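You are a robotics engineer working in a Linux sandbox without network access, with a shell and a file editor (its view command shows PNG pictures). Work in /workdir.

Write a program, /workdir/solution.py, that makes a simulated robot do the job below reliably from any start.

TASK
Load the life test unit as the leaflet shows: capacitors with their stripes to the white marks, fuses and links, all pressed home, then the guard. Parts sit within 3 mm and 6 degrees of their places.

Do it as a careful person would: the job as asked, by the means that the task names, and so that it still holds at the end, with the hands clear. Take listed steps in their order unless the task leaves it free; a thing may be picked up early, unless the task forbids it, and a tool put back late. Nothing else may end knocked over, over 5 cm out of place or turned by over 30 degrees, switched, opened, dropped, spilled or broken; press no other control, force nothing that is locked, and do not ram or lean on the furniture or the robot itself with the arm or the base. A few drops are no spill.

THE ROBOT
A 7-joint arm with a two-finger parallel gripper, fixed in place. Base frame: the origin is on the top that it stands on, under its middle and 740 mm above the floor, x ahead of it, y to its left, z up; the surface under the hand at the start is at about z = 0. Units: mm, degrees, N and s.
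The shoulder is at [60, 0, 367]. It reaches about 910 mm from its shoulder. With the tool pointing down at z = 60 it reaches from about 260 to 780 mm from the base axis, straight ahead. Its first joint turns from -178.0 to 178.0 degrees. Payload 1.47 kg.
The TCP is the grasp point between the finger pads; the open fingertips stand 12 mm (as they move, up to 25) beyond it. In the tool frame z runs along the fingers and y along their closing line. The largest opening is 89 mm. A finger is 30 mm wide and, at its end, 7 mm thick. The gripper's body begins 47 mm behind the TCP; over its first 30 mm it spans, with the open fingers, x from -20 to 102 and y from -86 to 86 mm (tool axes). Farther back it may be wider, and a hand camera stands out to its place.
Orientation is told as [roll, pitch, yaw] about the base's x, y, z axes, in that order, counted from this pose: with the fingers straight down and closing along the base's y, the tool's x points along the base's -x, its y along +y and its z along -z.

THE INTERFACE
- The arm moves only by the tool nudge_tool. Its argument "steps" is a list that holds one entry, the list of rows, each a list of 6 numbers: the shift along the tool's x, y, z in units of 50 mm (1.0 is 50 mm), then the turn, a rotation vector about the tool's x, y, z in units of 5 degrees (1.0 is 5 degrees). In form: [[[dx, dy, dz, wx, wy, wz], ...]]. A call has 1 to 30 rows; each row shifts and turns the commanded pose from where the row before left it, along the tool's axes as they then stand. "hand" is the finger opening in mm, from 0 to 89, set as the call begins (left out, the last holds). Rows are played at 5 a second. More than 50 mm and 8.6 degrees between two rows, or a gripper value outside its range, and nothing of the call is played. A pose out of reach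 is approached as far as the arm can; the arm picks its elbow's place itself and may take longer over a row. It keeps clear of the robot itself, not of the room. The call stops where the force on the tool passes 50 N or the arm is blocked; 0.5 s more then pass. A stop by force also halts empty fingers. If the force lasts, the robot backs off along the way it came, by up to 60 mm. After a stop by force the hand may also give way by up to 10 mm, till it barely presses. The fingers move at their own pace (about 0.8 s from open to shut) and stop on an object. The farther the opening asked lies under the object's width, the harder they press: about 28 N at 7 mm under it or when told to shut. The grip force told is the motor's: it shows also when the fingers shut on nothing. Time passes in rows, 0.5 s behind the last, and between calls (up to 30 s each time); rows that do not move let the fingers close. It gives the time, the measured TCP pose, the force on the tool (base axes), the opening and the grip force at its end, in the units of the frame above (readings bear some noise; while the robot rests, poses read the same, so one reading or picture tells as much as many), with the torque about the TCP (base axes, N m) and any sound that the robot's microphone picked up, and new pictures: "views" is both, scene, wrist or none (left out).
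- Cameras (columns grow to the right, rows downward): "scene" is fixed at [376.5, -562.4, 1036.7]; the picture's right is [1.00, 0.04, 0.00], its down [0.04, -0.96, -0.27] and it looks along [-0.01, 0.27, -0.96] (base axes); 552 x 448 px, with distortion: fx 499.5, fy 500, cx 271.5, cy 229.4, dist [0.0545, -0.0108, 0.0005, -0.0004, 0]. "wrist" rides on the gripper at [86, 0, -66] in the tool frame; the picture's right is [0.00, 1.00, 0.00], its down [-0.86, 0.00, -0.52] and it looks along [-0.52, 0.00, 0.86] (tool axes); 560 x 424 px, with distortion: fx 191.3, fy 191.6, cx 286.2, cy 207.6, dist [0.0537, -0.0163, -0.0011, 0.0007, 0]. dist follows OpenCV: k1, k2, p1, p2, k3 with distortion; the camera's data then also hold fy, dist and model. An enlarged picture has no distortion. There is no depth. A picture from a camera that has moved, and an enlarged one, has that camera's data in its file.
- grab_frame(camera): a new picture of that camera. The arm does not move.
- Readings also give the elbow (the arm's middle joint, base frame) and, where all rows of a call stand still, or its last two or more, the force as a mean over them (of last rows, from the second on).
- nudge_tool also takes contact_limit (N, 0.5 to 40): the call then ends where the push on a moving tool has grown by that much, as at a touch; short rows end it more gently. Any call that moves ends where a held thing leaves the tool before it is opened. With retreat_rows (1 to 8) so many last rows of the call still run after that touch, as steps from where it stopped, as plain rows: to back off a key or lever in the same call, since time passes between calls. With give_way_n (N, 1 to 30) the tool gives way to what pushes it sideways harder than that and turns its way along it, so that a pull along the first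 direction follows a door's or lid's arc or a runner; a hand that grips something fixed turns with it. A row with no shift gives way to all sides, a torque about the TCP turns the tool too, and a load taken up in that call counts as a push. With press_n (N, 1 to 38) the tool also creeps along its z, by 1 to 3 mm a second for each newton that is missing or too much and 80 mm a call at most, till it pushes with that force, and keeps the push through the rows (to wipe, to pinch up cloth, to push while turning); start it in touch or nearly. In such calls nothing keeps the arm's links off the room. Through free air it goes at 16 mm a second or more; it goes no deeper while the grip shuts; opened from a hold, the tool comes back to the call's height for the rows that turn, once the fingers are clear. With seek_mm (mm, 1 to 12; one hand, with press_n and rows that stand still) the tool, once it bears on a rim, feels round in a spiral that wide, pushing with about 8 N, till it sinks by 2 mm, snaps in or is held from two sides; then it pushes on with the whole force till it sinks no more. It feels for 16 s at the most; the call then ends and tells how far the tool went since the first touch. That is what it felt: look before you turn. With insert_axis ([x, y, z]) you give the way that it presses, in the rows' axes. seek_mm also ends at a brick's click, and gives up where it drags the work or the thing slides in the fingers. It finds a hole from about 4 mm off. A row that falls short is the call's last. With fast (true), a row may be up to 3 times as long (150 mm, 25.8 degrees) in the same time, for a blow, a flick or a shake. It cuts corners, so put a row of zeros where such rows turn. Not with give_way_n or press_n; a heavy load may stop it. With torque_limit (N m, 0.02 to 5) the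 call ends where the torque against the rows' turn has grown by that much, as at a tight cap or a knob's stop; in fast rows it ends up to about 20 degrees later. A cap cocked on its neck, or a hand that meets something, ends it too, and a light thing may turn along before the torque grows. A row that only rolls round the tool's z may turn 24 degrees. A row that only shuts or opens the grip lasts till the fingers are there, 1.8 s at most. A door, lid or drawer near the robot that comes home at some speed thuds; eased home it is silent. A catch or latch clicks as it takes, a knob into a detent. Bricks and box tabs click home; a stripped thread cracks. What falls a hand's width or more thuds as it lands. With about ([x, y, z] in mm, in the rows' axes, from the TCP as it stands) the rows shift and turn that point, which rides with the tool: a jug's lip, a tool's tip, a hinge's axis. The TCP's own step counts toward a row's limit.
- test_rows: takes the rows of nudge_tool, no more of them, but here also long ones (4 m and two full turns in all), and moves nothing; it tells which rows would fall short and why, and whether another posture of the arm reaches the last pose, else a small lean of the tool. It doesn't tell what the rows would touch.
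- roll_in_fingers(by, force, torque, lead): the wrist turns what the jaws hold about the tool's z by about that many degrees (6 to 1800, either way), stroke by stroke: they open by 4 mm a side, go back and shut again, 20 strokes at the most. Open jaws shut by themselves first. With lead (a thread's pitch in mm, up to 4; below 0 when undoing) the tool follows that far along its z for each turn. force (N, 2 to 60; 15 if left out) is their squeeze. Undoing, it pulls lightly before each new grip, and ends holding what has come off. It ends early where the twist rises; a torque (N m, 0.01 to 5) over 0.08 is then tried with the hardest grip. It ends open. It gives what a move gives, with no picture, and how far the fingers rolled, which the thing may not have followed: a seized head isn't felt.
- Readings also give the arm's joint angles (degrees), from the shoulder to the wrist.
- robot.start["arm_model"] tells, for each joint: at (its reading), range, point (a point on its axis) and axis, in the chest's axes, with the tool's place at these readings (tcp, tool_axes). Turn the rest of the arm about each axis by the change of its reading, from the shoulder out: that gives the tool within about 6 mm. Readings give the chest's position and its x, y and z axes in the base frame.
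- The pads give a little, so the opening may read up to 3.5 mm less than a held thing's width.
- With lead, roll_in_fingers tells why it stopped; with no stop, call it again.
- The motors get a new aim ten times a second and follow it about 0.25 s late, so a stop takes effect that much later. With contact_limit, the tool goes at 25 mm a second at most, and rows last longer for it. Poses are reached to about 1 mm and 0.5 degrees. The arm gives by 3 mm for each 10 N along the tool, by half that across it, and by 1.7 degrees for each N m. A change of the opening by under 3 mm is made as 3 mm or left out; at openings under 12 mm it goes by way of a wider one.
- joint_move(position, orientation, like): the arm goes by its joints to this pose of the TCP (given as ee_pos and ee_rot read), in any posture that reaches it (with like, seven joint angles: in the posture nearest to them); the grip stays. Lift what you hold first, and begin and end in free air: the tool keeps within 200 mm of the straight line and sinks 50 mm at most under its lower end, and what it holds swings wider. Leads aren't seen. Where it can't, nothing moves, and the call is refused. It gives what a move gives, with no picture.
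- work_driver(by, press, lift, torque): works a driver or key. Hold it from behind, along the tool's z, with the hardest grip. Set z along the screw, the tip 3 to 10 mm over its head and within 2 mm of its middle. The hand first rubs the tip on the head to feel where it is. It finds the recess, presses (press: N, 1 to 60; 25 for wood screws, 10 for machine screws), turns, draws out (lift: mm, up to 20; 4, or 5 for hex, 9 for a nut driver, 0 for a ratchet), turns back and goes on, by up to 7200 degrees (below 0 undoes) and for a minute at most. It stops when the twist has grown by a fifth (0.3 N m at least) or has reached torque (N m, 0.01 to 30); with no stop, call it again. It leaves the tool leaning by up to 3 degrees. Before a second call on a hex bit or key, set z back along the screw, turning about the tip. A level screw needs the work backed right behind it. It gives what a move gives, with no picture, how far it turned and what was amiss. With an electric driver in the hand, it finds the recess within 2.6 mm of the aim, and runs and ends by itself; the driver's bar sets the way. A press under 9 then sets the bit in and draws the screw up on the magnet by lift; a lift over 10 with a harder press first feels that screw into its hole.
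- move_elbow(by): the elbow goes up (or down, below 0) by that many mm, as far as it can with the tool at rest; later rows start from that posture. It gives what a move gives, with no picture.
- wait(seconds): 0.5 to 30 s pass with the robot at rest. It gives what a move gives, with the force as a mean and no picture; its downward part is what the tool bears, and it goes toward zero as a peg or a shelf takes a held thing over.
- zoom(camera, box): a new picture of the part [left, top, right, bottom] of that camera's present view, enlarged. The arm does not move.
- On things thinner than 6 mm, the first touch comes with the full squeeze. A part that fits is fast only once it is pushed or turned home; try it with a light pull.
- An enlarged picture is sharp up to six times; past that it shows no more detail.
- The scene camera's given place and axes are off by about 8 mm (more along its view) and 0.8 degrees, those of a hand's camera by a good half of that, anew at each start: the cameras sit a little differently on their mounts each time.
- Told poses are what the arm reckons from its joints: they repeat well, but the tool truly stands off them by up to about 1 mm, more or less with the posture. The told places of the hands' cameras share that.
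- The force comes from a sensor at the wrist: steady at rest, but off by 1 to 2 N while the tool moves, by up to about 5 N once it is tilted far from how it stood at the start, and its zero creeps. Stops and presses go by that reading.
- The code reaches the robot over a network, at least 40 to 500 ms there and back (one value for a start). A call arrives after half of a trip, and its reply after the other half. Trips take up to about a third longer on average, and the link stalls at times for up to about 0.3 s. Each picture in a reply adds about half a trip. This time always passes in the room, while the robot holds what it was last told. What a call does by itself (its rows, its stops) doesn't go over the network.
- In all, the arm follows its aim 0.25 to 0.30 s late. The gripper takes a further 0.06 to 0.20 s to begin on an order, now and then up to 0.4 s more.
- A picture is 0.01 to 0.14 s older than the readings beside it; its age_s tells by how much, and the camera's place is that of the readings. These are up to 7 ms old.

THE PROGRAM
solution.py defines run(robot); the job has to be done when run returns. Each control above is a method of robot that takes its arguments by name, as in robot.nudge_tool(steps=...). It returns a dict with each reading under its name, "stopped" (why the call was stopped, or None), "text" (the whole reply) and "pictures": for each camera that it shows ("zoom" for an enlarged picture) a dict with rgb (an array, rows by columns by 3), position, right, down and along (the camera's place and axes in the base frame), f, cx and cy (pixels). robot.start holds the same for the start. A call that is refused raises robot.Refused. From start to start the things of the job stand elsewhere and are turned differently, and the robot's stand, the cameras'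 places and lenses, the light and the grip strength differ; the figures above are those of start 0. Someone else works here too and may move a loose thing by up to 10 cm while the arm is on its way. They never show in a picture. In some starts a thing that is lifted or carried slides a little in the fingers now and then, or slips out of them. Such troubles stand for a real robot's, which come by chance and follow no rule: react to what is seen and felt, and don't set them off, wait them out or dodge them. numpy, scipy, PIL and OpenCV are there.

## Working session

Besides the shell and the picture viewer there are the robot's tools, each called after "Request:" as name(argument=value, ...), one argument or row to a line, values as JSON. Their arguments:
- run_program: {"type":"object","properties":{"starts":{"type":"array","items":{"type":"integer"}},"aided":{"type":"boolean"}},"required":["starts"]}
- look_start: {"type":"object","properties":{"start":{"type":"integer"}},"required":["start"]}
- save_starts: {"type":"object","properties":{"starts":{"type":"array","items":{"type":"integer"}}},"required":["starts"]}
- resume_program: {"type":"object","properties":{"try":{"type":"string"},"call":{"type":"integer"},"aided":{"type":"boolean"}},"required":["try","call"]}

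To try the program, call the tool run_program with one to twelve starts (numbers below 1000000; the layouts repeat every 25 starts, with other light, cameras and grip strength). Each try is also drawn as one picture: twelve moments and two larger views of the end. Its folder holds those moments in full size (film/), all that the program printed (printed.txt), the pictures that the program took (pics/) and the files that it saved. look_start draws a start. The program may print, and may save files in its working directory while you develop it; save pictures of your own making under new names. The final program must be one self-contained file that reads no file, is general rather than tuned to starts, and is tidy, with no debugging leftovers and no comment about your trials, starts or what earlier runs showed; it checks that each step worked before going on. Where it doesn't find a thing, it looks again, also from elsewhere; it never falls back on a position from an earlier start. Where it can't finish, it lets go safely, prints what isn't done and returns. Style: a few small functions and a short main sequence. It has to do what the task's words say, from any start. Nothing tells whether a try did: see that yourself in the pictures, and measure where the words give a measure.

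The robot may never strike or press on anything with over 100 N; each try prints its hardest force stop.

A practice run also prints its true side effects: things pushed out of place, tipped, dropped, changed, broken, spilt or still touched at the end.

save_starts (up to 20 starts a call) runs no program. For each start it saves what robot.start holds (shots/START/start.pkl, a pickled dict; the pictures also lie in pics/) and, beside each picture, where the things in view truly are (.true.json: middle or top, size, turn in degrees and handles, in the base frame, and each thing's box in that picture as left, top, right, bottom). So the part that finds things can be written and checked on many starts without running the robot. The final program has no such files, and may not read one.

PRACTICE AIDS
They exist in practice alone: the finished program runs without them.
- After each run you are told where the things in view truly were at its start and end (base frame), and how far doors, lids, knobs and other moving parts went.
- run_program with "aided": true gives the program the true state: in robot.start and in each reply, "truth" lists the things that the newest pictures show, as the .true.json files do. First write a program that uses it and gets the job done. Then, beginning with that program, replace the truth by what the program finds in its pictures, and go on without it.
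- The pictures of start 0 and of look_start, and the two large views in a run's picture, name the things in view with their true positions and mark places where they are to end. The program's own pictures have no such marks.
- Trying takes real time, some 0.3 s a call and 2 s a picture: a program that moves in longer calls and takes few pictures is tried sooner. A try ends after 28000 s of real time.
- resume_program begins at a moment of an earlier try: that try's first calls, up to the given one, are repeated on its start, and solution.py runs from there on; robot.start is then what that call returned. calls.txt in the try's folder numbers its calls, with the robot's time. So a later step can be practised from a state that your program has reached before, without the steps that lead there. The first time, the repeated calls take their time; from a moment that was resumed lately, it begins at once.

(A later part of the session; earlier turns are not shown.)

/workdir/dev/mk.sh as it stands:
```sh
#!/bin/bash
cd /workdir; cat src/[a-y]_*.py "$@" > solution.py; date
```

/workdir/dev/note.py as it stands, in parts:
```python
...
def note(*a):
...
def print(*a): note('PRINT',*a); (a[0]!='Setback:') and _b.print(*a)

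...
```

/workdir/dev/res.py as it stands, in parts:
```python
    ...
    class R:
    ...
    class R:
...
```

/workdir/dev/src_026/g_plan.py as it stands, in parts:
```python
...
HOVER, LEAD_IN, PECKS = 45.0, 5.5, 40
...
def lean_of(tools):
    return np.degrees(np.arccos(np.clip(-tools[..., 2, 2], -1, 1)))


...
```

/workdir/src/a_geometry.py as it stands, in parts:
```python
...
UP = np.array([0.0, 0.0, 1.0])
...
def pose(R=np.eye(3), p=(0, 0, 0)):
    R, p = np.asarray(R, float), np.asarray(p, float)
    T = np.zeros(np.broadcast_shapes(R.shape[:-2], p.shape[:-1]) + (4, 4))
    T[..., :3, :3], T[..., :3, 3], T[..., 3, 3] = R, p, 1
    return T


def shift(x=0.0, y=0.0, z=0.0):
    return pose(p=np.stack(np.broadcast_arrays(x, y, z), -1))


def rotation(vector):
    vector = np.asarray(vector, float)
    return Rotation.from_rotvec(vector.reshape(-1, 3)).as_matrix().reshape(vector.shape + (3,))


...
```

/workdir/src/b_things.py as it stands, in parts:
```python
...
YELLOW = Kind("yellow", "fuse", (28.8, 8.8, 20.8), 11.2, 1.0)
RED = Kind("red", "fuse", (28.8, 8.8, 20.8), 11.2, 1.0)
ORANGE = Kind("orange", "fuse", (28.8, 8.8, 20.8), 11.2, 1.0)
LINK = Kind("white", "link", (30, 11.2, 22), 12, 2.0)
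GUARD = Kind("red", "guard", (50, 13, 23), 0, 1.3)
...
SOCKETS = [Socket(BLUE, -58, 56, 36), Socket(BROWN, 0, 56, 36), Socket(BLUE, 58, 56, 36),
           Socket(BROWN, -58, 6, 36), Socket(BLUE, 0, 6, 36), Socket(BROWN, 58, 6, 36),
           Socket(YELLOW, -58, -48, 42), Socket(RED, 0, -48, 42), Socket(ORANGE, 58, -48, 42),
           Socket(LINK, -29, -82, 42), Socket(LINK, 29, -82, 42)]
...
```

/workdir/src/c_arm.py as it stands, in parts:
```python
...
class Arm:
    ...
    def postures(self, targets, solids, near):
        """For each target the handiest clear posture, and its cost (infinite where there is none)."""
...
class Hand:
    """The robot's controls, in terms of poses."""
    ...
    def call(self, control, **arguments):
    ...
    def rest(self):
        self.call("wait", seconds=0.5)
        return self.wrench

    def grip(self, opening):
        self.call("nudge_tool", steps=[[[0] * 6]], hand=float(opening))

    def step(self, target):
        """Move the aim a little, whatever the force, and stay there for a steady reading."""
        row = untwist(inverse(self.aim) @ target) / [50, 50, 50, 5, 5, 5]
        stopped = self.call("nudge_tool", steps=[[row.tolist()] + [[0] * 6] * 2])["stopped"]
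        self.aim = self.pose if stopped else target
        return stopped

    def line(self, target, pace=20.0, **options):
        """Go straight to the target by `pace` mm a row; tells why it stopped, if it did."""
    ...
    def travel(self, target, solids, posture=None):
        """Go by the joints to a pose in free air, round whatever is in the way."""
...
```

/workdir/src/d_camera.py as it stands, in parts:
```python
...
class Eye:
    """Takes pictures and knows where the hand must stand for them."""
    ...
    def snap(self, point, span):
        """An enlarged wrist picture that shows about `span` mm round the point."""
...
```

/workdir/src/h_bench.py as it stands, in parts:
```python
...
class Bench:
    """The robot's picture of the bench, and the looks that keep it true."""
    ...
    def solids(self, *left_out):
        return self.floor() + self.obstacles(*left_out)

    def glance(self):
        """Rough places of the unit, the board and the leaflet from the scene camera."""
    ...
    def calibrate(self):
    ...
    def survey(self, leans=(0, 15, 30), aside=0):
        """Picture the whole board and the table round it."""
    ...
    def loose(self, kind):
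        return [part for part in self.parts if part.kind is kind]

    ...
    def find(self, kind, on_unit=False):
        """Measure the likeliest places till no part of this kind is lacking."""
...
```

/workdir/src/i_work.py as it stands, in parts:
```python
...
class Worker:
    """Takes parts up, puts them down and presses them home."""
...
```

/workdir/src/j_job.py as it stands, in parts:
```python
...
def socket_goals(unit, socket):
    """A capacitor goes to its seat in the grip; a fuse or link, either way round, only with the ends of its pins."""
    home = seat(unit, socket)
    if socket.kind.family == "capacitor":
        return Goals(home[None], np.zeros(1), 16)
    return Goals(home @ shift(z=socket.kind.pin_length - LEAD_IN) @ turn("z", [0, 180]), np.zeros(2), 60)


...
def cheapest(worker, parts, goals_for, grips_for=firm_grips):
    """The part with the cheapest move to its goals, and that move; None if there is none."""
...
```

```bash
cd /workdir; cat src/h_bench.py src/i_work.py
```

```text
# ---------------------------------------------------------------- what is where

class Part:
    def __init__(self, kind, T):
        self.kind, self.pose = kind, T

    @property
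    def place(self):
        return self.pose[:3, 3]


class Bench:
    """The robot's picture of the bench, and the looks that keep it true."""

    def __init__(self, hand, eye):
        self.hand, self.eye = hand, eye
        self.unit = self.kit = self.leaflet = None
        self.level = 0.0
        self.parts, self.filled, self.views, self.rejected = [], [], [], []

    def floor(self):
        return [block(self.kit, 0, 0, 4000, 4000, -200, 0)] + kit_solids(self.kit)[:1]

    def fitted_solids(self):
        return [part_solids(socket.kind, seat(self.unit, socket))[0] for socket in self.filled]

    def obstacles(self, *left_out):
        return (kit_solids(self.kit)[1:] + unit_solids(self.unit) + self.fitted_solids() + leaflet_solids(self.leaflet) + STAND
                + [solid for part in self.parts if part not in left_out for solid in part_solids(part.kind, part.pose)])

    def solids(self, *left_out):
        return self.floor() + self.obstacles(*left_out)

    def glance(self):
        """Rough places of the unit, the board and the leaflet from the scene camera."""
        view = self.eye.scene()
        score, unit = search_unit(view, flat(*view.at_height(view.centre, 0)[:2], 0), 450)
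        if score < 0.3:
            raise Setback("the unit is not in the scene picture")
        self.unit, self.kit = unit, search_kit([view], unit)[1]
        self.leaflet = search_leaflet([view], self.kit)[1] @ shift(y=-25)

    def calibrate(self):
        views, seen = [], []

        def fresh(tools):
            return -np.minimum(np.min([apart(T, tools)[1] for T in seen], 0), 75) / 25 if seen else 0

        for sights in [[sight(0, 0)]] + [[sight(28, bearing + d) for d in (-25, 0, 25)] for bearing in range(0, 360, 90)]:
            with suppress(Setback):
                views.append(self.eye.look(apply(self.unit, [(0, -10, 35)])[0], 215, sights, [240, 280], self.solids(), fresh))
                seen.append(self.hand.pose)
        self.eye.mount, self.unit, self.eye.gains = calibrate(views, self.unit)
        self.level = np.clip(self.unit[2, 3], -1.5, 1.5)

    def find_unit(self):
        """Look at the unit anew; tells how far it has shifted."""
        before = self.unit
        landmarks = [mark for socket in SOCKETS for mark in socket_landmarks(socket)[socket in self.filled:]]
        for _ in range(3):
            view = self.eye.look(apply(self.unit, [(0, -10, 35)])[0], 240, sights_round(0, 12), [250, 300], self.solids())
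            score, rough = search_unit(view, self.unit, 110, np.arange(-30, 31, 5))
            far, angle = apart(self.unit, rough)
            note("find_unit", score, far, angle)
            if far > 2 or angle > 1.2:
                self.unit = rough
            if score > 0.3 and far < 25:
                self.unit = align([view], self.unit, landmarks, (3, 1.5), 1)
                return apart(before, self.unit)[0]
        raise Setback("the unit is not where it was")

    def survey(self, leans=(0, 15, 30), aside=0):
        """Picture the whole board and the table round it."""
        self.views, self.rejected = [], []
        for x, y in [(-280, -85), (-280, 150), (0, 150), (0, -85), (280, -85), (280, 150)]:
            with suppress(Setback):
                point = apply(self.kit, [(x + aside, y, 15)])[0]
                self.views.append(self.eye.look(point, 380, sights_round(*leans), [330, 400], self.solids()))
        if len(self.views) < 3:
            raise Setback("the board can't be looked over")
        guess = flat(*self.kit[:2, 3], heading(self.kit), self.level)
        self.kit = align(self.views, search_kit(self.views, guess, 110, np.arange(-12, 13, 3))[1], holder_landmarks(), (5, 2.5))
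        self.leaflet = search_leaflet(self.views, self.kit)[1]

    def measure(self, kind, place, radius=16):
        """Look at a part from several sides till its pose is sure."""
        views, used = [], []

        def fresh(tools):
            sights = place - (tools @ self.eye.on_tool)[:, :3, 3]
            return 25 * np.maximum(sights / norm(sights)[:, None] @ np.transpose(used) - 0.72, 0).max(1) if used else 0

        while len(views) < 5:
            views.append(self.eye.look(place, 50 + 2 * radius, sights_round(0, 15, 32, 45), [190, 240], self.solids(), fresh))
            used.append((place - views[-1].pose[:3, 3]) / norm(place - views[-1].pose[:3, 3]))
            if len(views) < 2:
                continue
            fit = fit_part(views, kind, place, radius)
            lowest = apply(fit.pose, shape_of(kind).skin[:, :3])[:, 2].min()
            good = (fit.support > 0.7) & (fit.colour.max() > 0.35) & (lowest > (45 if kind is GUARD else -4.5))
            note("measure", kind, fit, views)
            if good.sum() >= 2 and kind is GUARD:
                return flat(*fit.pose[:2, 3], heading(fit.pose), fit.pose[2, 3])
            if good.sum() >= 2 and (fit.margin > 230 or len(views) > 3):
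                return fit.pose
            if not good.any() and (len(views) > 2 or fit.colour.max() < 0.2 or lowest < -7):
                break
        raise Setback(f"no {name_of(kind)} is there")

    def remeasure(self, part):
        self.parts.remove(part)
        part.pose = self.measure(part.kind, part.place)
        self.parts.append(part)

    def loose(self, kind):
        return [part for part in self.parts if part.kind is kind]

    def lacking(self, kind):
        """How many parts of this kind are neither fitted nor known."""
        wanted = 1 if kind is GUARD else sum(socket.kind is kind and socket not in self.filled for socket in SOCKETS)
        return wanted - len(self.loose(kind))

    def spots(self, kind, on_unit=False):
        """The places in the last survey that look like a part of this kind, likeliest first."""
        if on_unit and kind is GUARD:
            return guard_seats(self.unit)[:1, :3, 3]
        fixed = unit_solids(self.unit)[7:12] if on_unit else unit_solids(self.unit)[:7] + kit_solids(self.kit)[1:] * (kind is LINK)
        others = fixed + self.fitted_solids() + leaflet_solids(self.leaflet) + STAND
        others += [part_solids(part.kind, part.pose)[0] for part in self.parts if part.kind is not kind]
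        places = spot_parts(self.views, kind, self.kit, 72 if kind is GUARD else 50 if on_unit else 19, others)
        return places[distance(unit_solids(self.unit)[0], places) < 25] if on_unit else places

    def find(self, kind, on_unit=False):
        """Measure the likeliest places till no part of this kind is lacking."""
        if self.lacking(kind) <= 0:
            return
        for place in self.spots(kind, on_unit)[:self.lacking(kind) + len(self.loose(kind)) + 3]:
            taken = [part.place for part in self.parts if part.kind is not GUARD] + [p for k, p in self.rejected if k is kind]
            if self.lacking(kind) <= 0 or any(norm((place - p)[:2]) < 14 for p in taken):
                continue
            self.rejected.append((kind, place))
            with suppress(Setback):
                T = self.measure(kind, place)
                known = [part.place for part in self.parts] + [solid.pose[:3, 3] for solid in self.fitted_solids()]
                if all(norm(T[:3, 3] - p) > 8 for p in known):
                    self.parts.append(Part(kind, T))

    def take_stock(self):
        """Look the bench over, forget the parts that have left their places and find all that are lacking."""
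        for leans, aside in [((0, 15, 30), 0), ((15, 30), 70), ((30, 40), -70)]:
            self.survey(leans, aside)
            for kind in KINDS:
                places = self.spots(kind)[:12, :2] if self.loose(kind) else []
                self.parts = [part for part in self.parts if part.kind is not kind or (norm(places - part.place[:2]) < 11).any()]
            for on_unit in (False, True):
                for kind in KINDS:
                    self.find(kind, on_unit)
            note("stock", [(name_of(kind), self.lacking(kind)) for kind in KINDS if self.lacking(kind)])
            if not any(self.lacking(kind) > 0 for kind in KINDS):
                return


# ---------------------------------------------------------------- handling a part

def resting(T):
    """A prior for a part that lies as before, but may have been shifted and turned on the bench."""
    def residuals(poses, trust):
        change = poses - T
        return np.c_[1.5 * change[:, 2, 3], 15 * change[:, 2, :3], 0.1 * trust * change[:, :2, 3], 3 * trust * change[:, 0, :3]]
    return residuals


def clamped(kind, tool, grip, lens):
    """A prior for a part that is squared by the pads, but may have slid and tipped a little between them."""
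    ray = inverse(grip)[:3, 3] - lens

    def residuals(poses, trust):
        held = inverse(tool) @ poses
        change = held - inverse(grip)
        square = held[:, 1, 2:3] if kind.family == "capacitor" else (held[:, :3, :3] @ grip[:3, 1])[:, ::2]
        return np.c_[20 * square, change[:, :3, 3] * [0.25 * trust, 0.2, 0.25 * trust], 1.8 * trust * change[:, :3, 3] @ ray / norm(ray),
                     25 * change[:, :3, 2], 25 * change[:, :3, 0]]
    return residuals


class Worker:
    """Takes parts up, puts them down and presses them home."""

    def __init__(self, bench):
        self.bench, self.hand, self.eye = bench, bench.hand, bench.eye
        self.part = self.grip = self.first_grip = self.width = self.firm = None
        self.way_out, self.misses = UP, []

    @property
    def held_pose(self):
        return self.hand.pose @ inverse(self.grip)

    @property
    def holding(self):
        return self.part is not None and self.hand.width > (self.width - 3 if self.firm else 0.55 * self.width)

    def height_over(self, goal):
        return (self.held_pose - goal)[2, 3]

    def glide(self, target, pace=20.0):
        """A straight move that has to meet nothing; a jolt may stop it once."""
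        if self.hand.line(target, pace, contact_limit=7) and self.hand.line(target, pace / 4, contact_limit=7):
            raise Setback("the hand met something")

    def settle(self, target):
        """Go to the target, and once more by what is then missing."""
        self.glide(target)
        self.hand.rest()
        far, angle = apart(self.hand.pose, target)
        note("settle", untwist(inverse(target) @ self.hand.pose).round(2))
        if far > 3 or angle > 2:
            raise Setback("the hand did not get to its place")
        if far > 0.6 or angle > 0.4:
            self.hand.aim = self.hand.pose
            self.glide(target)

    def take(self, part, move):
        hand = self.hand
        self.misses.append(part.pose @ move.grip)
        hand.grip(move.opening)
        hand.travel(pose(p=move.way_in * HOVER) @ part.pose @ move.grip, self.bench.solids(), move.postures[0])
        hand.rest()
        view = self.eye.snap(part.place, 100 if part.kind is GUARD else 80)
        fit = refit(view, part.kind, part.pose, resting(part.pose), 2)
        far, angle = apart(part.pose, fit.pose)
        note("hover", part.kind, fit, far, angle, [view])
        if fit.support < 0.45 or far > 3.5 or angle > 7:
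            self.misses.pop()
            raise Moved(part)
        if part.kind is not GUARD:
            part.pose = pose(p=(fit.pose - part.pose)[:3, 3] * [1, 1, 0]) @ part.pose
        tool, self.way_out = part.pose @ move.grip, move.way_in
        stopped = hand.line(pose(p=move.way_in * 8) @ tool, contact_limit=4) or hand.line(tool, 1.5, contact_limit=3)
        note("down", bool(stopped), (hand.pose - tool)[:3, 3], hand.reading["ft_force"], probe(hand, move.way_in) if stopped else "")
        if (hand.pose - tool)[:3, 3] @ move.way_in > 3:
            raise Setback("the fingers landed on something")
        if stopped:
            hand.line(pose(p=0.8 * move.way_in) @ hand.pose)
        hand.grip(0)
        note("grip", hand.width, move.width, hand.reading["grasp_force"], hand.reading["ft_force"])
        if not (-3.5 if move.firm else -0.45 * move.width) < hand.width - move.width < (2 if move.firm else 4):
            raise Setback("the grip is not on the part")
        self.part, self.width, self.firm = part, hand.width, move.firm
        self.bench.parts.remove(part)
        self.hold(inverse(part.pose) @ hand.pose)
        self.first_grip = self.grip
        hand.line(pose(p=move.way_in * 12) @ hand.aim, 3)
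        hand.line(pose(p=move.way_in * (HOVER - 12)) @ hand.aim, 10)
        self.check_hold()

    def hold(self, grip):
        self.grip = grip
        corners = grid(*[np.linspace(-1, 1, 7 if self.part.kind is GUARD else 3)] * 3)
        points = [apply(solid.pose, corners * solid.half) for solid in part_solids(self.part.kind, inverse(grip))]
        self.hand.load = np.insert(np.vstack(points), 3, 1.0, axis=1)

    def check_hold(self):
        """See how the part sits in the fingers now."""
        self.hand.rest()
        if not self.holding:
            raise Setback("the part has slipped out")
        if not self.firm:
            return
        kind, expected = self.part.kind, self.hand.pose @ inverse(self.first_grip)
        view = self.eye.snap(expected[:3, 3], 70)
        tool = self.eye.tool_at(view)
        fit = refit(view, kind, expected, clamped(kind, tool, self.first_grip, self.eye.on_tool[:3, 3]), 3)
        note("held", kind, fit, untwist(inverse(expected) @ fit.pose).round(1), [view])
        if fit.support < 0.5:
            raise Setback("the part in the fingers can't be made out")
        seen = inverse(fit.pose) @ tool
        far, angle = apart(self.first_grip, seen)
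        if far > 2.5 or angle > (6 if kind is GUARD else 4):
            self.first_grip = seen
        self.hold(self.first_grip if kind is GUARD else seen)

    def carry(self, move, back=0):
        """Bring the held part over its goal; if the arm can, so much farther back along the tool."""
        hand, backs, solids = self.hand, np.array([back, back / 2, 0, 0]), self.bench.solids()
        aboves = shift(z=HOVER - backs / 2 + [0, 0, 0, 25]) @ move.goal @ self.grip @ shift(z=-backs)
        postures, arrived = hand.arm.solve(aboves, np.tile(move.postures[1], (4, 1)), 15)
        best = np.argmax(np.minimum(hand.arm.gaps(postures, hand.spheres, solids), 5) + 100 * arrived)
        hand.travel(aboves[best], solids, postures[best] if arrived[best] else None)
        self.way_out = UP
        self.check_hold()

    def sight_socket(self, socket):
        """The socket's offset as seen from this posture, and the covariance of what stays unsure in the aim."""
        unit = self.bench.unit
        middle = apply(unit, [socket[1:]])[0]
        view = self.eye.snap(middle, 90)
        points, pixels = spot(view, unit, socket_landmarks(socket), 4)
        ray = middle - view.pose[:3, 3]
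        along = np.outer(ray[:2], ray[:2]) / norm(ray) ** 2
        offset, spread = np.zeros(2), 1.0 * np.eye(2) + 1.5 * along
        if len(points):
            seen = np.mean([view.at_height(u, p[2]) - p for p, u in zip(apply(unit, points), pixels)], 0)[:2]
            offset, spread = seen - (1 - ramp(-ray[2] / norm(ray), 0.4, 0.7)) * along @ seen, 0.3 * np.eye(2) + 1.5 * along
        note("sight", socket, len(points), offset, -ray[2] / norm(ray), [view])
        return shift(*offset), spread

    def bear_down(self, most, zero, steps):
        """Push down step by step with up to `most` newtons, yielding the force after each step.

        The arm gives outwards under a load, so it aims inwards by as much; it yields to sideways force and to twist.
        """
        hand, load, foreseen = self.hand, np.zeros(6), 0
        inwards = (hand.arm.points[0] - hand.pose[:3, 3]) * [1, 1, 0]
        for _ in range(steps):
            depth = np.clip((most - load[2]) / 2.5, -0.5, 2.2)
            growth = load[2] + depth - foreseen
            foreseen += growth
            way = 0.28 * growth * inwards / norm(inwards) + 0.25 * load[:3] * [1, 1, 0] - depth * UP
            middle, spin = hand.pose[:3, 3], 0.0
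            if self.part:
                middle = self.held_pose[:3, 3]
                torque = load[5] + np.cross(hand.pose[:3, 3] - middle, load[:3])[2] / 1000
                spin = np.clip(10 * torque, -1, 1) * (0.15 if self.part.kind is GUARD else 1)
            if hand.step(pose(p=middle + way) @ turn("z", spin) @ pose(p=-middle) @ hand.aim):
                return
            load = hand.wrench - zero
            yield load[2]

    def feel_in(self, goal, rim, play, spread):
        """Peck lightly at the likeliest places till the part sinks in; a miss stands about `rim` mm above the goal."""
        hand, places = self.hand, grid(*[np.arange(-4.5, 4.6, 0.25)] * 2)
        chance = (1 + (places @ np.linalg.inv(spread) * places).sum(1) / 5) ** -3.5
        covers = np.exp(-0.5 * (norm(places[:, None] - places) / (0.8 * play)) ** 2)
        self.glide(shift(z=rim + 18) @ goal @ self.grip)
        self.settle(shift(z=rim + 3.5) @ goal @ self.grip)
        zero, top = hand.rest(), rim

        def height():
            return self.height_over(goal)

        for peck in range(PECKS):
            aim = shift(*places[(covers @ chance).argmax()]) @ goal @ self.grip
            if peck:
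                hand.line(shift(z=max(2, rim + 2.5 - height())) @ hand.aim, 3)
                if peck % 8 == 0:
                    self.check_hold()
                hand.aim = hand.pose
                hand.line(pose(p=(aim - hand.pose)[:3, 3] * [1, 1, 0]) @ pose(aim[:3, :3], hand.pose[:3, 3]))
            for force in (1.5, 3.5):
                if rim - 3 < height() < rim + 1.5 or force < 2:
                    hand.line(shift(z=rim - 7) @ aim, 0.6, contact_limit=force)
                    note("peck", force, (self.held_pose - goal)[:3, 3], bool(hand.reading["stopped"]), (hand.wrench - zero).round(2))
            at = (self.held_pose - goal)[:3, 3]
            if rim - 3 < at[2] < top - 0.6:
                for step, _ in enumerate(self.bear_down(7, zero, 9)):
                    note("  ease", untwist(inverse(goal) @ hand.aim @ inverse(self.grip)).round(1), untwist(inverse(goal) @ self.held_pose).round(1), (hand.wrench - zero).round(2))
                    if height() < rim - 3 or (step > 2 and height() > top - 1):
                        break
            if height() < rim - 3:
                return
            if at[2] > rim + 3 or not self.holding:
                break
            top = np.clip(at[2], top, rim + 1)
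            chance *= 1 - 0.9 * np.exp(-0.5 * (norm(places - at[:2]) / play) ** 4)
        raise Setback(f"the {name_of(self.part.kind)} does not go in")

    def sink(self, goal, force):
        """Lower the held part till it bears, a little past the goal at most; tells how high it stays."""
        self.hand.line(shift(z=-self.height_over(goal) - 3) @ self.hand.pose, 0.8, contact_limit=force)
        note("sink", (self.held_pose - goal)[:3, 3], bool(self.hand.reading["stopped"]), self.hand.reading["ft_force"])
        return self.height_over(goal)

    def release(self, way):
        hand, part = self.hand, self.part
        part.pose = self.held_pose
        hand.grip(self.width + 7)
        self.part, self.way_out, hand.load = None, way, hand.load[:0]
        self.bench.parts.append(part)
        self.misses.pop()
        self.glide(pose(p=way * HOVER) @ hand.pose)

    def set_down(self, part, move):
        """Move a part to a ring or to a free place."""
        self.take(part, move)
        self.carry(move)
        if part.kind.family == "capacitor" and move.goal[2, 2] > 0.9 and move.firm:
            self.feel_in(move.goal, part.kind.pin_length, 2.0, 1.5 * np.eye(2))
        else:
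            self.glide(shift(z=7 if move.firm else 18) @ move.goal @ self.grip)
        if self.sink(move.goal, 2) > (3 if move.goal[2, 2] > 0.9 else 6) and move.firm:
            raise Setback(f"the {name_of(part.kind)} does not come down on its place")
        self.release(move.way_out)

    def plug(self, part, move, socket):
        """Bring a part into its socket, as deep as the grip allows."""
        self.take(part, move)
        self.carry(move, 40)
        offset, spread = self.sight_socket(socket)
        goal = offset @ move.goal
        if part.kind.family == "capacitor":
            self.feel_in(goal, COLLAR_TOP - PCB_TOP, 1.0, spread)
        else:
            self.feel_in(goal, LEAD_IN, 0.6, spread)
        self.sink(goal, 14 if lean_of(self.hand.pose) < 25 else 3.5)
        self.release(move.way_out)

    def press(self, part, socket):
        """Press a part home with the shut fingertips; tells whether it went down to its seat."""
        hand, home, solids = self.hand, seat(self.bench.unit, socket), self.bench.solids()
        tools = home @ shift(z=part.kind.size[2] / 2 + fingertip(0)) @ turn("z", [90, 270, 60, 120, 240, 300, 0, 180]) @ pose(DOWN)
        postures, costs = hand.arm.postures(shift(z=HOVER) @ tools, solids, hand.joints)
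        best = np.argmin(costs + [0, 0, 0.2, 0.2, 0.2, 0.2, 1, 1])
        hand.travel(shift(z=HOVER) @ tools[best], solids, postures[best] if np.isfinite(costs[best]) else None)
        self.way_out = UP
        hand.grip(0)
        note("before press", [self.eye.snap(home[:3, 3], 80)])
        self.glide(shift(z=15) @ tools[best])
        hand.line(shift(z=-4) @ tools[best], 1.5, contact_limit=2.5)
        touch = hand.pose
        note("touch", (touch - tools[best])[:3, 3], hand.reading["ft_force"])
        if not hand.reading["stopped"]:
            raise Setback(f"the {name_of(part.kind)} is not in its socket")
        firm = self.push()
        height = (hand.pose - tools[best])[2, 3]
        hand.line(pose(p=(hand.pose - touch)[:3, 3] * [0, 0, 1]) @ touch, 4)
        hand.line(shift(z=HOVER) @ tools[best], 15)
        hand.rest()
        view = self.eye.snap(home[:3, 3], 80)
        fit = refit(view, part.kind, home, resting(home), 2)
        note("home", part.kind, fit, firm, height, untwist(inverse(home) @ fit.pose).round(1), [view])
        if fit.support > 0.6:
            part.pose = fit.pose
        else:
            self.bench.remeasure(part)
        return firm and abs(height) < 2.6

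    def push(self):
        """Push down harder and harder, till a little past a snap or to the full force; tells whether it came to that."""
        hand, start, past_snap = self.hand, self.hand.pose[:3, 3], 0
        for force in self.bear_down(40, hand.rest(), 24):
            note("  push", (hand.aim[:3, 3] - start).round(1), (hand.pose[:3, 3] - start).round(1), hand.wrench[:3].round(1), hand.reading.get("heard"))
            past_snap += past_snap > 0 or "snap" in hand.reading["text"]
            if force > 37.5 or past_snap > 2:
                return True
            if norm((hand.pose[:3, 3] - start)[:2]) > 5:
                break
        return past_snap > 0 or bool(hand.reading["stopped"])

    def cover(self, guard, move):
        """Set the guard down between its tabs."""
        self.take(guard, move)
        self.carry(move)
        self.feel_in(move.goal, TAB_TOP - PCB_TOP, 1.5, 1.5 * np.eye(2))
        for force in self.bear_down(9, self.hand.rest(), 16):
            note("  lower", untwist(inverse(move.goal) @ self.held_pose).round(1), self.hand.wrench.round(2), force)
            if force > 5 and self.height_over(move.goal) < 2.5:
                break
        else:
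            raise Setback("the guard does not go down between its tabs")
        self.hand.line(self.hand.pose)
        self.release(move.way_out)
        self.hand.rest()
        view = self.eye.snap(guard.place, 100)
        fit = refit(view, GUARD, move.goal, resting(move.goal), 2)
        far, angle = apart(move.goal, fit.pose)
        note("home", GUARD, fit, far, angle, [view])
        if fit.support < 0.6 or far > 3 or angle > 4:
            raise Setback("the guard does not sit in its place")

    def back_off(self):
        """After a setback: lay a held part back where it was taken, let go and lift the hand clear."""
        hand = self.hand
        hand.aim = hand.pose
        if self.holding:
            with suppress(Setback):
                hand.line(shift(z=25) @ hand.pose, 5)
                hand.travel(shift(z=HOVER) @ self.part.pose @ self.grip, self.bench.solids())
            self.sink(self.part.pose, 2)
            self.way_out = UP
        self.part, hand.load = None, hand.load[:0]
        hand.grip(min(hand.width + 7, 89))
        hand.line(pose(p=self.way_out * HOVER) @ hand.pose, contact_limit=10)
```

```bash
cd /workdir; cat src/j_job.py; cat dev/e12.py; cat runs/028_start0/log.txt | head -30
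```

```text
# ---------------------------------------------------------------- deciding the next move

def free_of(kind, goals, solids, gap):
    """Those goals at which the part keeps this gap from the solids."""
    points = np.vstack([apply(solid.pose, grid(*[np.linspace(-1, 1, 5)] * 3) * solid.half) for solid in part_solids(kind, np.eye(4))])
    return goals[clearance(apply(goals, points), np.zeros(len(points)), solids) > gap]


def socket_goals(unit, socket):
    """A capacitor goes to its seat in the grip; a fuse or link, either way round, only with the ends of its pins."""
    home = seat(unit, socket)
    if socket.kind.family == "capacitor":
        return Goals(home[None], np.zeros(1), 16)
    return Goals(home @ shift(z=socket.kind.pin_length - LEAD_IN) @ turn("z", [0, 180]), np.zeros(2), 60)


def ring_goals(bench, part):
    """Upright on a free ring, where the hand can then take the capacitor from above."""
    solids = bench.obstacles(part)
    rings = np.array([bench.kit @ shift(x, y, RING_TOP + part.kind.size[2] / 2) for x, y, _ in RINGS])
    rings = free_of(part.kind, rings, solids[len(RINGS):], 4)
    tools = rings @ shift(z=part.kind.size[2] / 2) @ pose(DOWN)
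    costs = bench.hand.arm.postures(tools, solids, bench.hand.joints)[1] / 2 + strain(tools) if len(rings) else np.zeros(0)
    rings, costs = rings[np.isfinite(costs)], costs[np.isfinite(costs)]
    return Goals((rings[:, None] @ turn("z", np.arange(0, 360, 30))).reshape(-1, 4, 4), np.repeat(costs, 12), 60)


def free_places(bench, part):
    """Poses on the board, with their costs, in which the hand can take the lying part at a slant from its top end."""
    kind, solids = part.kind, bench.obstacles(part)
    x, y, yaw = grid(np.arange(-315, 316, 30), np.arange(-130, 131, 26), np.arange(0, 360, 30)).T
    places = bench.kit @ flat(x, y, yaw, BOARD_TOP + kind.size[1] / 2)
    places = free_of(kind, places @ turn("x", 90), solids, 16)
    tools = [places @ turn("x", -45) @ turn("z", 90) @ pose(DOWN) @ shift(z=-22) @ turn("z", roll) for roll in (0, 180)]
    gaps = [hand_gaps(shift(z=8) @ tool, np.full(len(tool), kind.size[0]), 14, solids, False) for tool in tools]
    far = norm(places[:, :3, 3] - part.place)
    costs = strain(tools[0]) + 4 * ramp(gaps[0], 8, 0) + 4 * ramp(gaps[1], 8, 0) + far / 400 + 3 * (far < 45)
    best = np.argsort(costs + 0.5 * RANDOM.random(len(costs)))[:24]
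    return places[best], costs[best]


def on_board(bench, kind, poses):
    lowest = apply(poses, shape_of(kind).edges[:, :3])[..., 2].min(-1)
    return shift(z=bench.kit[2, 3] + BOARD_TOP - lowest) @ poses


def lying_goals(bench, part):
    """Lying on a free place with any side up; a part that stands on its head may also be tipped past its balance there."""
    kind, (places, costs) = part.kind, free_places(bench, part)
    rolls = turn("z", np.arange(0, 360, 15) - levelling(kind, part.pose) if kind.family == "capacitor" else [0, 180])
    if part.pose[2, 2] < -0.8:
        places, costs = np.concatenate([places, places @ turn("x", 35)]), np.r_[costs, costs + 2]
    return Goals(on_board(bench, kind, (places[:, None] @ rolls).reshape(-1, 4, 4)), np.repeat(costs, len(rolls)), 60)


def shifted_goals(bench, part):
    """On a free place, but with the same side up as now."""
    places, costs = free_places(bench, part)
    bearings = [np.degrees(np.arctan2(T[..., 1, 2], T[..., 0, 2])) for T in (places, part.pose)]
    poses = flat(places[:, 0, 3], places[:, 1, 3], bearings[0] - bearings[1]) @ pose(part.pose[:3, :3])
    return Goals(on_board(bench, part.kind, poses), costs, 60)


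def guard_rest_goals(bench, guard):
    x, y, yaw = grid(np.arange(-280, 281, 35), np.arange(-110, 111, 22), np.arange(0, 360, 90)).T
    places = bench.kit @ flat(x, y, yaw, BOARD_TOP + GUARD_DROP)
    places = free_of(GUARD, places[norm(places[:, :3, 3] - guard.place) > 90], bench.obstacles(guard), 8)
    return Goals(places, norm(places[:, :3, 3] - guard.place) / 200, 25)


def cheapest(worker, parts, goals_for, grips_for=firm_grips):
    """The part with the cheapest move to its goals, and that move; None if there is none."""
    bench, moves = worker.bench, []
    for part in parts:
        goals = goals_for(bench, part)
        if len(goals.pose):
            moves.append((part, plan_move(worker.hand, grips_for(part), part.pose, goals, bench.floor(), bench.obstacles(part), worker.misses)))
    return min(((part, move) for part, move in moves if move), key=lambda pair: pair[1].cost, default=None)


def clearing_move(worker, parts):
    """A move that takes one of these parts to a free place."""
    if parts and parts[0].kind is GUARD:
        return cheapest(worker, parts, guard_rest_goals)
    choice = cheapest(worker, parts, lying_goals)
    if choice and choice[1].cost < 11:
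        return choice
    pinch = cheapest(worker, parts, shifted_goals, pinches)
    return min(filter(None, (choice, pinch)), key=lambda pair: pair[1].cost, default=None)


def neighbours(bench, parts):
    """The other loose things close to these parts, nearest first."""
    def gap(other):
        return min(distance(solid, part.place) for solid in part_solids(other.kind, other.pose) for part in parts if part is not other)

    return sorted((other for other in bench.parts if parts != [other] and gap(other) < 70), key=gap)


def blockers(bench, socket):
    """The loose parts that lie in or over this socket."""
    body = part_solids(socket.kind, seat(bench.unit, socket))[0]
    shaft = Solid(shift(z=20) @ body.pose, body.half + [0, 0, 20], body.round)
    return [part for part in bench.parts if distance(shaft, apply(part.pose, shape_of(part.kind).skin[:, :3])).min() < 3]


def next_move(worker, socket):
    """The part to move next, its move, and whether that ends in the socket."""
    bench = worker.bench
    parts = blockers(bench, socket)[:1] or bench.loose(socket.kind)
    if not parts:
        raise Setback(f"no {name_of(socket.kind)} is to be found")
    wanted = parts[0].kind is socket.kind
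    direct = wanted and cheapest(worker, parts, lambda *_: socket_goals(bench.unit, socket))
    if direct:
        return *direct, True
    choice = wanted and socket.kind.family == "capacitor" and cheapest(worker, parts, ring_goals)
    choice = choice or clearing_move(worker, parts)
    for other in [] if choice else neighbours(bench, parts):
        choice = choice or clearing_move(worker, [other])
    if not choice:
        raise Setback(f"there is no way to take the {name_of(parts[0].kind)}")
    return *choice, False


# ---------------------------------------------------------------- the job

def stands_in(part, home, most_high):
    """Whether the part stands in its socket, a capacitor with its stripe to the mark, at most so high over its seat."""
    off = untwist(inverse(home @ turn("z", [0] if part.kind.family == "capacitor" else [0, 180])) @ part.pose)
    return bool(((norm(off[:, :2]) < 3) & (off[:, 2] < most_high) & (np.abs(off[:, 5]) < 7) & (norm(off[:, 3:5]) < 9)).any())


def advance(worker, socket):
    """Make the next move towards filling this socket; returns the part if it now stands in there."""
    bench = worker.bench
    part, move, last = next_move(worker, socket)
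    note("MOVE", socket, part.kind, part.place, last, move.firm, move.cost, lean_of(part.pose @ move.grip), lean_of(move.goal @ move.grip), (move.goal @ move.grip)[2, 0], move.goal, move.width, move.opening)
    try:
        if last:
            before = bench.unit
            if bench.find_unit() > 4:
                raise Setback("the unit has been moved")
            worker.plug(part, move._replace(goal=bench.unit @ inverse(before) @ move.goal), socket)
            return part
        worker.set_down(part, move)
    except Moved:
        pass
    bench.remeasure(part)
    return None


def fill(worker, socket):
    """Bring a part into this socket, by way of a ring or a free place where needed, and press it home."""
    bench = worker.bench
    part = next((part for part in bench.loose(socket.kind) if stands_in(part, seat(bench.unit, socket), 10)), None)
    for _ in range(10):
        part = part or advance(worker, socket)
        for _ in range(2 if part else 0):
            if worker.press(part, socket) and stands_in(part, seat(bench.unit, socket), 3.5):
                bench.parts.remove(part)
                bench.filled.append(socket)
                return
            bench.find_unit()
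            bench.remeasure(part)
            if not stands_in(part, seat(bench.unit, socket), 10):
                break
        part = None
    raise Setback(f"the {name_of(socket.kind)} would not go home")


def cover(worker):
    bench = worker.bench
    if not bench.loose(GUARD):
        raise Setback("the guard is not to be found")
    guard = bench.loose(GUARD)[0]
    bench.remeasure(guard)
    bench.find_unit()
    goals = guard_seats(bench.unit)
    if np.less(apart(goals, guard.pose), [[2.5], [3]]).all(0).any():
        return
    choice = cheapest(worker, [guard], lambda *_: Goals(goals, np.zeros(2), 25))
    if not choice:
        raise Setback("there is no way to take the guard")
    worker.cover(*choice)


def set_up(worker):
    hand, bench = worker.hand, worker.bench
    hand.line(shift(z=max(0, 380 - hand.pose[2, 3])) @ hand.pose, 40)
    bench.glance()
    bench.calibrate()
    bench.take_stock()


def look_elsewhere(worker):
    """Swing the arm to another place, so that the scene camera sees what it has hidden."""
    target = turn("z", RANDOM.uniform(-70, 70)) @ pose(DOWN, (400, 0, 420))
    worker.hand.travel(target, [block(np.eye(4), 0, 0, 4000, 4000, -200, 300)])


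def recover(worker):
    worker.back_off()
    with suppress(Setback):
        worker.bench.find_unit()
    worker.bench.take_stock()


def persist(worker, step, *arguments, tries=7):
    """Try a step till it works, looking everything over after each setback."""
    for _ in range(tries):
        try:
            step(worker, *arguments)
            return True
        except Setback as setback:
            print("Setback:", setback)
            note("SETBACK", setback)
        try:
            (look_elsewhere if step is set_up else recover)(worker)
        except Setback as setback:
            note("SETBACK in recovery", setback)
    return False


def run(robot):
    hand = Hand(robot)
    worker = Worker(Bench(hand, Eye(hand)))
    done = (persist(worker, set_up) and all(persist(worker, fill, socket) for socket in SOCKETS)
            and persist(worker, cover))
    with suppress(Setback):
        hand.line(shift(z=80) @ hand.pose, contact_limit=10)
    undone = [name_of(socket.kind) for socket in SOCKETS if socket not in worker.bench.filled] + ["guard"]
    print("The unit is loaded and its guard is on." if done else "Not fitted: " + ", ".join(undone))
import os
def _run(robot):
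    n=int(os.getcwd().split('start')[-1]) if 'start' in os.getcwd() else -1
    var={'A':0}
    st=robot.start['pictures']['wrist']['f']
    for d,s in (('026_start100','0'),('025_start0','0')):
        p=f'/workdir/runs/{d}/start.pkl'
        if os.path.exists(p) and abs(_pickle.load(open(p,'rb'))['pictures']['wrist']['f']-st)<1e-6: break
    else: d=None
    if d:
        hand,eye,b=restore2(robot,d,s); w=Worker(b)
        hand.line(shift(z=max(0, 380 - hand.pose[2, 3])) @ hand.pose, 40)
    else:
        hand=Hand(robot); w=Worker(Bench(hand,Eye(hand))); b=w.bench; eye=w.eye; set_up(w)
    var='A' if d=='026_start100' else 'B'
    part=b.loose(YELLOW)[0]; b.remeasure(part)
    _,move=cheapest(w,[part],lambda *_:socket_goals(b.unit,SOCKETS[6]))
    note('MOVE',var,move.width,lean_of(part.pose@move.grip))
    hand.grip(move.opening); hand.travel(pose(p=move.way_in*HOVER)@part.pose@move.grip,b.solids(),move.postures[0])
    tool=part.pose@move.grip; hand.line(pose(p=move.way_in*8)@tool,contact_limit=4); hand.line(tool,1.5,contact_limit=3)
    zero=hand.rest(); hand.grip(0); start=hand.pose; K=b.kit[:3,:3]
    def log(tag):
        d=hand.wrench-zero; tr=hand.call('grab_frame',camera='scene')['truth']
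        t=[(x['centre'],x['yaw'],x['tilt']) for x in tr if 'yellow' in x['name'] or 'board' in x['name']]
        note(tag,((hand.aim-start)[:3,3]@K).round(1),((hand.pose-start)[:3,3]@K).round(1),round(heading(hand.pose@inverse(start)),1),(d[:3]@K).round(1),d[3:].round(2),hand.width,t)
    log('grip')
    slot=b.kit@shift(175,-25); local=inverse(slot)@part.pose
    pins=apply(local,[(-8,0,-20),(8,0,-20)]); pin=pins[np.abs(pins[:,1]).argmin()]; skew=(heading(local)+90)%180-90
    note('pin',pin,skew)
    if var=='A':
        for i in range(5): hand.step(pose(p=K[:,0]*1.3)@hand.aim); log('slide')
        c=apply(slot,[(8.5,0,0)])[0]
        for i in range(6): hand.step(pose(p=c)@turn('z',-skew/6)@pose(p=-c)@hand.aim); log('turn')
    else:
        base=hand.aim; c=part.place-[0,0,15]
        for i in range(10):
            lift=(hand.pose-start)[2,3]+4
            for sgn in (1,-1):
                hand.step(shift(z=lift)@pose(p=c)@pose(rotation(part.pose[:3,1]*np.radians(4*sgn)))@pose(p=-c)@base)
            log('rock')
            if lift>16: break
    for i in range(7):
        if hand.step(shift(z=2.2)@hand.aim): break
        log('lift')
    hand.line(shift(z=30)@hand.aim,10); hand.rest(); log('end'); note('pic',[eye.snap(hand.pose[:3,3],120)])
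t13 c9 cpu3 [001] measure yellow fuse at [ 529.8 -430.7   47.5] z[-0.07  0.01  1.  ] sup [0.84 0.4 ] col [0.94 0.76] mar 248 | err [ 4.2  1.3 11.9] tilt 0 yaw 107/107
t18 c12 cpu5 [002] measure yellow fuse at [ 528.2 -430.    46.4] z[ 0.17 -0.06  0.98] sup [0.4  0.56 0.37] col [0.72 0.93 0.68] mar 318 | err [ 1.2  2.4 10.9] tilt 0 yaw 107/-74
```

```bash
cd /workdir; cut -c1-260 runs/028_start100/log.txt; python3 - <<'E'
import pickle
for d in ('026_start100','025_start0'):
    try:
        s=pickle.load(open(f'runs/{d}/start.pkl','rb')); print(d,s['pictures']['wrist']['f'],s['ee_pos'])
    except Exception as e: print(d,e)
s=pickle.load(open('shots/0/start.pkl','rb')); print(s['pictures']['wrist']['f'],s['ee_pos'])
E
grep -n "grip\|SETBACK\|held\|down" runs/026_start100/log.txt | tail -22 | cut -c1-230
```

```text
t13 c8 cpu3 [001] measure yellow fuse at [ 524.8 -432.1   34.3] z[ 0. -0.  1.] sup [1.   0.87] col [1.   0.99] mar 209 | err [-0.2 -0.1 -1.3] tilt 0 yaw 107/107
t18 c11 cpu5 [002] measure yellow fuse at [ 524.7 -432.1   34.1] z[ 0. -0.  1.] sup [1.   0.87 0.76] col [1.   0.99 0.98] mar 324 | err [-0.3 -0.  -1.5] tilt 0 yaw 107/107
t18 c11 cpu10  MOVE A 8.80 14.81
t35 c18 cpu10  grip [0.4 1.  3.9] [0. 0. 0.] -0.00 [ 2.3  0.1 -0.7] [ 0.24 -0.64  0.09] 9.20 [([523.0, -432.0, 30.0], 107.0, 2), ([412.0, -280.0, 13.0], -45.0, 0)]
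t35 c18 cpu10  pin [ 5.23 -0.95 14.88] -27.77
t38 c20 cpu10  slide [1.7 1.  3.9] [ 0.3 -2.   0. ] -0.20 [-2.3 -6.3  0.1] [0.07 0.13 0.01] 9.20 [([522.0, -431.0, 31.0], 107.0, 2), ([412.0, -279.0, 13.0], -45.0, 0)]
t40 c22 cpu10  slide [3.  1.  3.9] [ 2.4 -1.8  1.2] -0.10 [-4.6 -6.1  0.1] [ 0.31 -0.25  0.04] 9.20 [([523.0, -429.0, 31.0], 107.0, 2), ([413.0, -279.0, 13.0], -45.0, 0)]
t41 c24 cpu10  slide [4.3 1.  3.9] [ 4.2 -1.8  1.5] 0.00 [-3.7 -5.5 -6.1] [ 0.23 -0.27  0.05] 8.80 [([523.0, -427.0, 32.0], 107.0, 2), ([414.0, -278.0, 13.0], -45.0, 0)]
t43 c26 cpu10  slide [5.6 1.  3.9] [ 5.2 -1.8  1.2] 0.10 [-2.7 -5.5 -0.2] [ 0.14 -0.41  0.11] 9.20 [([523.0, -426.0, 32.0], 107.0, 2), ([414.0, -278.0, 13.0], -45.0, 0)]
t46 c28 cpu10  slide [6.9 1.  3.9] [ 6.4 -1.9  1.3] 0.10 [-2.3 -4.7 -2. ] [ 0.32 -0.3   0.05] 8.80 [([523.0, -425.0, 33.0], 107.0, 2), ([415.0, -278.0, 13.0], -45.0, 0)]
t47 c30 cpu10  turn [7.1 1.4 3.9] [6.9 2.4 0.3] 4.30 [ 1.3 -0.2 -5.8] [ 0.   -0.76 -0.34] 9.50 [([527.0, -422.0, 33.0], 109.0, 0), ([418.0, -276.0, 13.0], -44.0, 0)]
t49 c32 cpu10  turn [7.2 1.8 3.9] [8.6 2.6 4.7] 8.70 [-0.2  2.5 -4.2] [-0.15  0.16 -0.48] 11.20 [([527.0, -422.0, 33.0], 109.0, 1), ([418.0, -276.0, 13.0], -44.0, 0)]
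t51 c34 cpu10  turn [7.2 2.2 3.9] [10.2  2.7  5.5] 13.30 [ 4.9  2.2 -4.3] [-0.46  0.18 -0.48] 11.90 [([527.0, -422.0, 33.0], 109.0, 1), ([418.0, -276.0, 13.0], -44.0, 0)]
t53 c36 cpu10  turn [7.2 2.6 3.9] [11.3  2.5  6.4] 17.90 [ 6.1  2.1 -4.4] [-0.62  0.11 -0.46] 12.90 [([527.0, -422.0, 33.0], 109.0, 3), ([418.0, -276.0, 13.0], -44.0, 0)]
t55 c38 cpu10  turn [7.2 3.  3.9] [11.8  2.6  7.6] 22.20 [ 4.9  1.3 -1.1] [-0.04  0.01 -0.35] 13.30 [([527.0, -422.0, 33.0], 108.0, 6), ([418.0, -276.0, 13.0], -44.0, 0)]
t57 c40 cpu10  turn [7.2 3.5 3.9] [12.7  2.8  8.1] 27.30 [ 4.1  1.7 -0.3] [ 0.11 -0.02 -0.27] 13.30 [([526.0, -421.0, 33.0], 108.0, 8), ([418.0, -276.0, 13.0], -44.0, 0)]
t59 c42 cpu10  lift [7.2 3.5 6.1] [13.4  2.2 11.8] 27.30 [ 6.2 -0.1  0.6] [-0.16 -0.08 -0.22] 11.90 [([526.0, -421.0, 33.0], 108.0, 10), ([418.0, -276.0, 13.0], -44.0, 0)]
t61 c44 cpu10  lift [7.2 3.5 8.3] [10.8  1.2  8.6] 27.40 [ 6.9 -1.3 -2.8] [-0.2   0.01 -0.14] 11.20 [([522.0, -418.0, 34.0], 106.0, 23), ([417.0, -275.0, 13.0], -44.0, 0)]
t63 c45 cpu10  STOPPED nudge_tool stopped in row 1: the held thing left the tool; the commanded pose is now the measured one
t66 c48 cpu10  end [ 9.9  1.7 41.1] [ 9.3  2.  40.5] 27.80 [-0.1  0.2 -0.3] [-0.03  0.   -0.01] 0.00 [([523.0, -413.0, 29.0], 135.0, 0), ([415.0, -274.0, 13.0], -44.0, 0)]
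t66 c49 cpu10 [003] pic
t66 c49 cpu10  END wall 128.91
026_start100 191.3 [95.7, -429.1, 271.4]
025_start0 [Errno 2] No such file or directory: 'runs/025_start0/start.pkl'
191.3 [461.0, -44.3, 278.8]
213:t919 c532 cpu109 [059] held blue capacitor at [ 395.6 -296.7  119.8] z[ 0. -0.  1.] sup 0.9 col 0.62 mar 0 [-0.  -0.1 -0.4 -0.6  0.   0.6] | err [-1.4 -0.7 -1.2] tilt 1 yaw -45/-45
237:t990 c576 cpu114  SETBACK no brown capacitor is there
244:t1055 c612 cpu126  down False [0.18 0.12 0.94] [-0.5, -0.2, 0.3] 
245:t1057 c613 cpu126  grip 24.50 25 28.60 [-0.3, -0.2, 0.7]
246:t1061 c617 cpu127 [067] held brown capacitor at [ 264.3 -128.1   65.9] z[-0.27  0.96 -0.01] sup 0.97 col 0.89 mar 0 [-0.1 -0.1  0.6  0.1 -0.   0.5] | err [-0.9 -0.  -1.1] tilt 90 yaw -164/-164
247:t1071 c622 cpu127 [068] held brown capacitor at [ 331.7 -113.6   79.7] z[0. 0. 1.] sup 0.95 col 0.85 mar 0 [-0.9  1.6 -0.6  0.1 -0.   0.5] | err [-0.3  0.4 -0.3] tilt 0 yaw 135/135
254:t1110 c641 cpu132  down False [ 0.04 -0.47  0.39] [0.1, -0.4, 0.5] 
255:t1111 c642 cpu132  grip 24.80 25 27.50 [-0.1, -0.2, 0.4]
256:t1116 c646 cpu132 [070] held brown capacitor at [ 330.4 -114.1   80.5] z[-0.  0.  1.] sup 0.87 col 0.75 mar 0 [ 0.2  0.7 -0.3  0.1 -0.1  1. ] | err [-1.6  0.9 -0.5] tilt 0 yaw 136/136
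257:t1124 c650 cpu132 [071] held brown capacitor at [ 437.1 -337.7  115.9] z[-0. -0.  1.] sup 0.85 col 0.76 mar 0 [-0.2  0.1 -0.4  0.3 -0.3  1.7] | err [ 0.1 -0.7 -0.1] tilt 0 yaw -46/-44
279:t1193 c688 cpu140  down False [-0.09 -0.05  0.15] [-0.2, -0.5, 0.4] 
280:t1194 c689 cpu140  grip 8.80 8.80 26.30 [2.3, -1.0, 0.7]
281:t1198 c691 cpu140  STOPPED nudge_tool stopped in row 4: the held thing left the tool; the commanded pose is now the measured one
283:t1200 c692 cpu140  SETBACK the part has slipped out
290:t1271 c730 cpu157  down False [ 0.46 -0.65  0.71] [-0.3, -0.4, 0.4] 
291:t1273 c731 cpu157  grip 9.20 8.80 27.90 [-3.8, -2.7, 0.4]
292:t1277 c733 cpu157  STOPPED nudge_tool stopped in row 4: the held thing left the tool; the commanded pose is now the measured one
294:t1278 c734 cpu157  SETBACK the part has slipped out
302:t1346 c772 cpu175  down False [-0.03 -0.77  0.06] [-0.3, -0.4, 0.4] 
303:t1347 c773 cpu175  grip 28.90 28.80 26.80 [3.5, 1.8, 0.6]
304:t1351 c775 cpu175  STOPPED nudge_tool stopped in row 4: the held thing left the tool; the commanded pose is now the measured one
306:t1352 c776 cpu175  SETBACK the part has slipped out
```

```bash
cd /workdir; cat > dev/e13.py <<'E'
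import os
def _run(robot):
    for k in range(20):
        try: os.mkdir(f'/workdir/dev/lock13_{k}'); break
        except FileExistsError: pass
    hand=Hand(robot); w=Worker(Bench(hand,Eye(hand))); b=w.bench; eye=w.eye
    hand.line(shift(z=max(0, 380 - hand.pose[2, 3])) @ hand.pose, 40)
    b.glance(); b.calibrate(); b.survey(); b.find(YELLOW); b.find(RED); b.find(ORANGE); b.find(LINK); b.find(GUARD)
    _pickle.dump({k:v for k,v in robot.start.items()},open('start.pkl','wb'))
    _pickle.dump(dict(mount=eye.mount,gains=eye.gains,unit=b.unit,kit=b.kit,leaf=b.leaflet,level=b.level,parts=[(tuple(p.kind),p.pose) for p in b.parts]),open('state0.pkl','wb'))
    part=b.loose(YELLOW)[0]
    _,move=cheapest(w,[part],lambda *_:socket_goals(b.unit,SOCKETS[6]))
    note('MOVE',k,move.width,lean_of(part.pose@move.grip))
    hand.grip(move.opening); hand.travel(pose(p=move.way_in*HOVER)@part.pose@move.grip,b.solids(),move.postures[0])
    tool=part.pose@move.grip; hand.line(pose(p=move.way_in*8)@tool,contact_limit=4); hand.line(tool,1.5,contact_limit=3)
    zero=hand.rest(); hand.grip(0); start=hand.pose; K=b.kit[:3,:3]
    def log(tag):
        d=hand.wrench-zero; tr=hand.call('grab_frame',camera='scene')['truth']
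        t=[(x['centre'],x['yaw'],x['tilt']) for x in tr if 'yellow' in x['name'] or 'board' in x['name']]
        note(tag,((hand.aim-start)[:3,3]@K).round(1),((hand.pose-start)[:3,3]@K).round(1),(d[:3]@K).round(1),d[3:].round(2),hand.width,t)
    log('grip'); base=hand.aim; c=part.place; R=part.pose[:3,:3]; lift=0
    var=k%5
    def wig(s):
        if var==0: return np.eye(4)
        if var==1: return pose(p=s*2.5*R[:,0])
        if var==2: return pose(p=c)@pose(rotation(R[:,0]*np.radians(4*s)))@pose(p=-c)
        if var==3: return pose(p=c)@pose(rotation(UP*np.radians(5*s)))@pose(p=-c)
        if var==4: return pose(p=c)@pose(rotation(R[:,1]*np.radians(5*s)))@pose(p=-c)
    for i in range(22):
        pull=-(hand.wrench-zero)[2]
        lift+=np.clip(((5 if i<12 else 9)-pull)/2.5,-1,1.6)
        st=None
        for s in (1,-1,0): st=st or hand.step(shift(z=lift)@wig(s)@base)
        log(f'v{var} {i}')
        if st or (hand.pose-start)[2,3]>15: break
    hand.line(shift(z=30)@hand.aim,10); hand.rest(); log('end'); note('pic',[eye.snap(hand.pose[:3,3],120)])
E
rm -rf dev/lock13_*; dev/mk.sh dev/note.py dev/res.py dev/e13.py
```

```text
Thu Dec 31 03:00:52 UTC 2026
```

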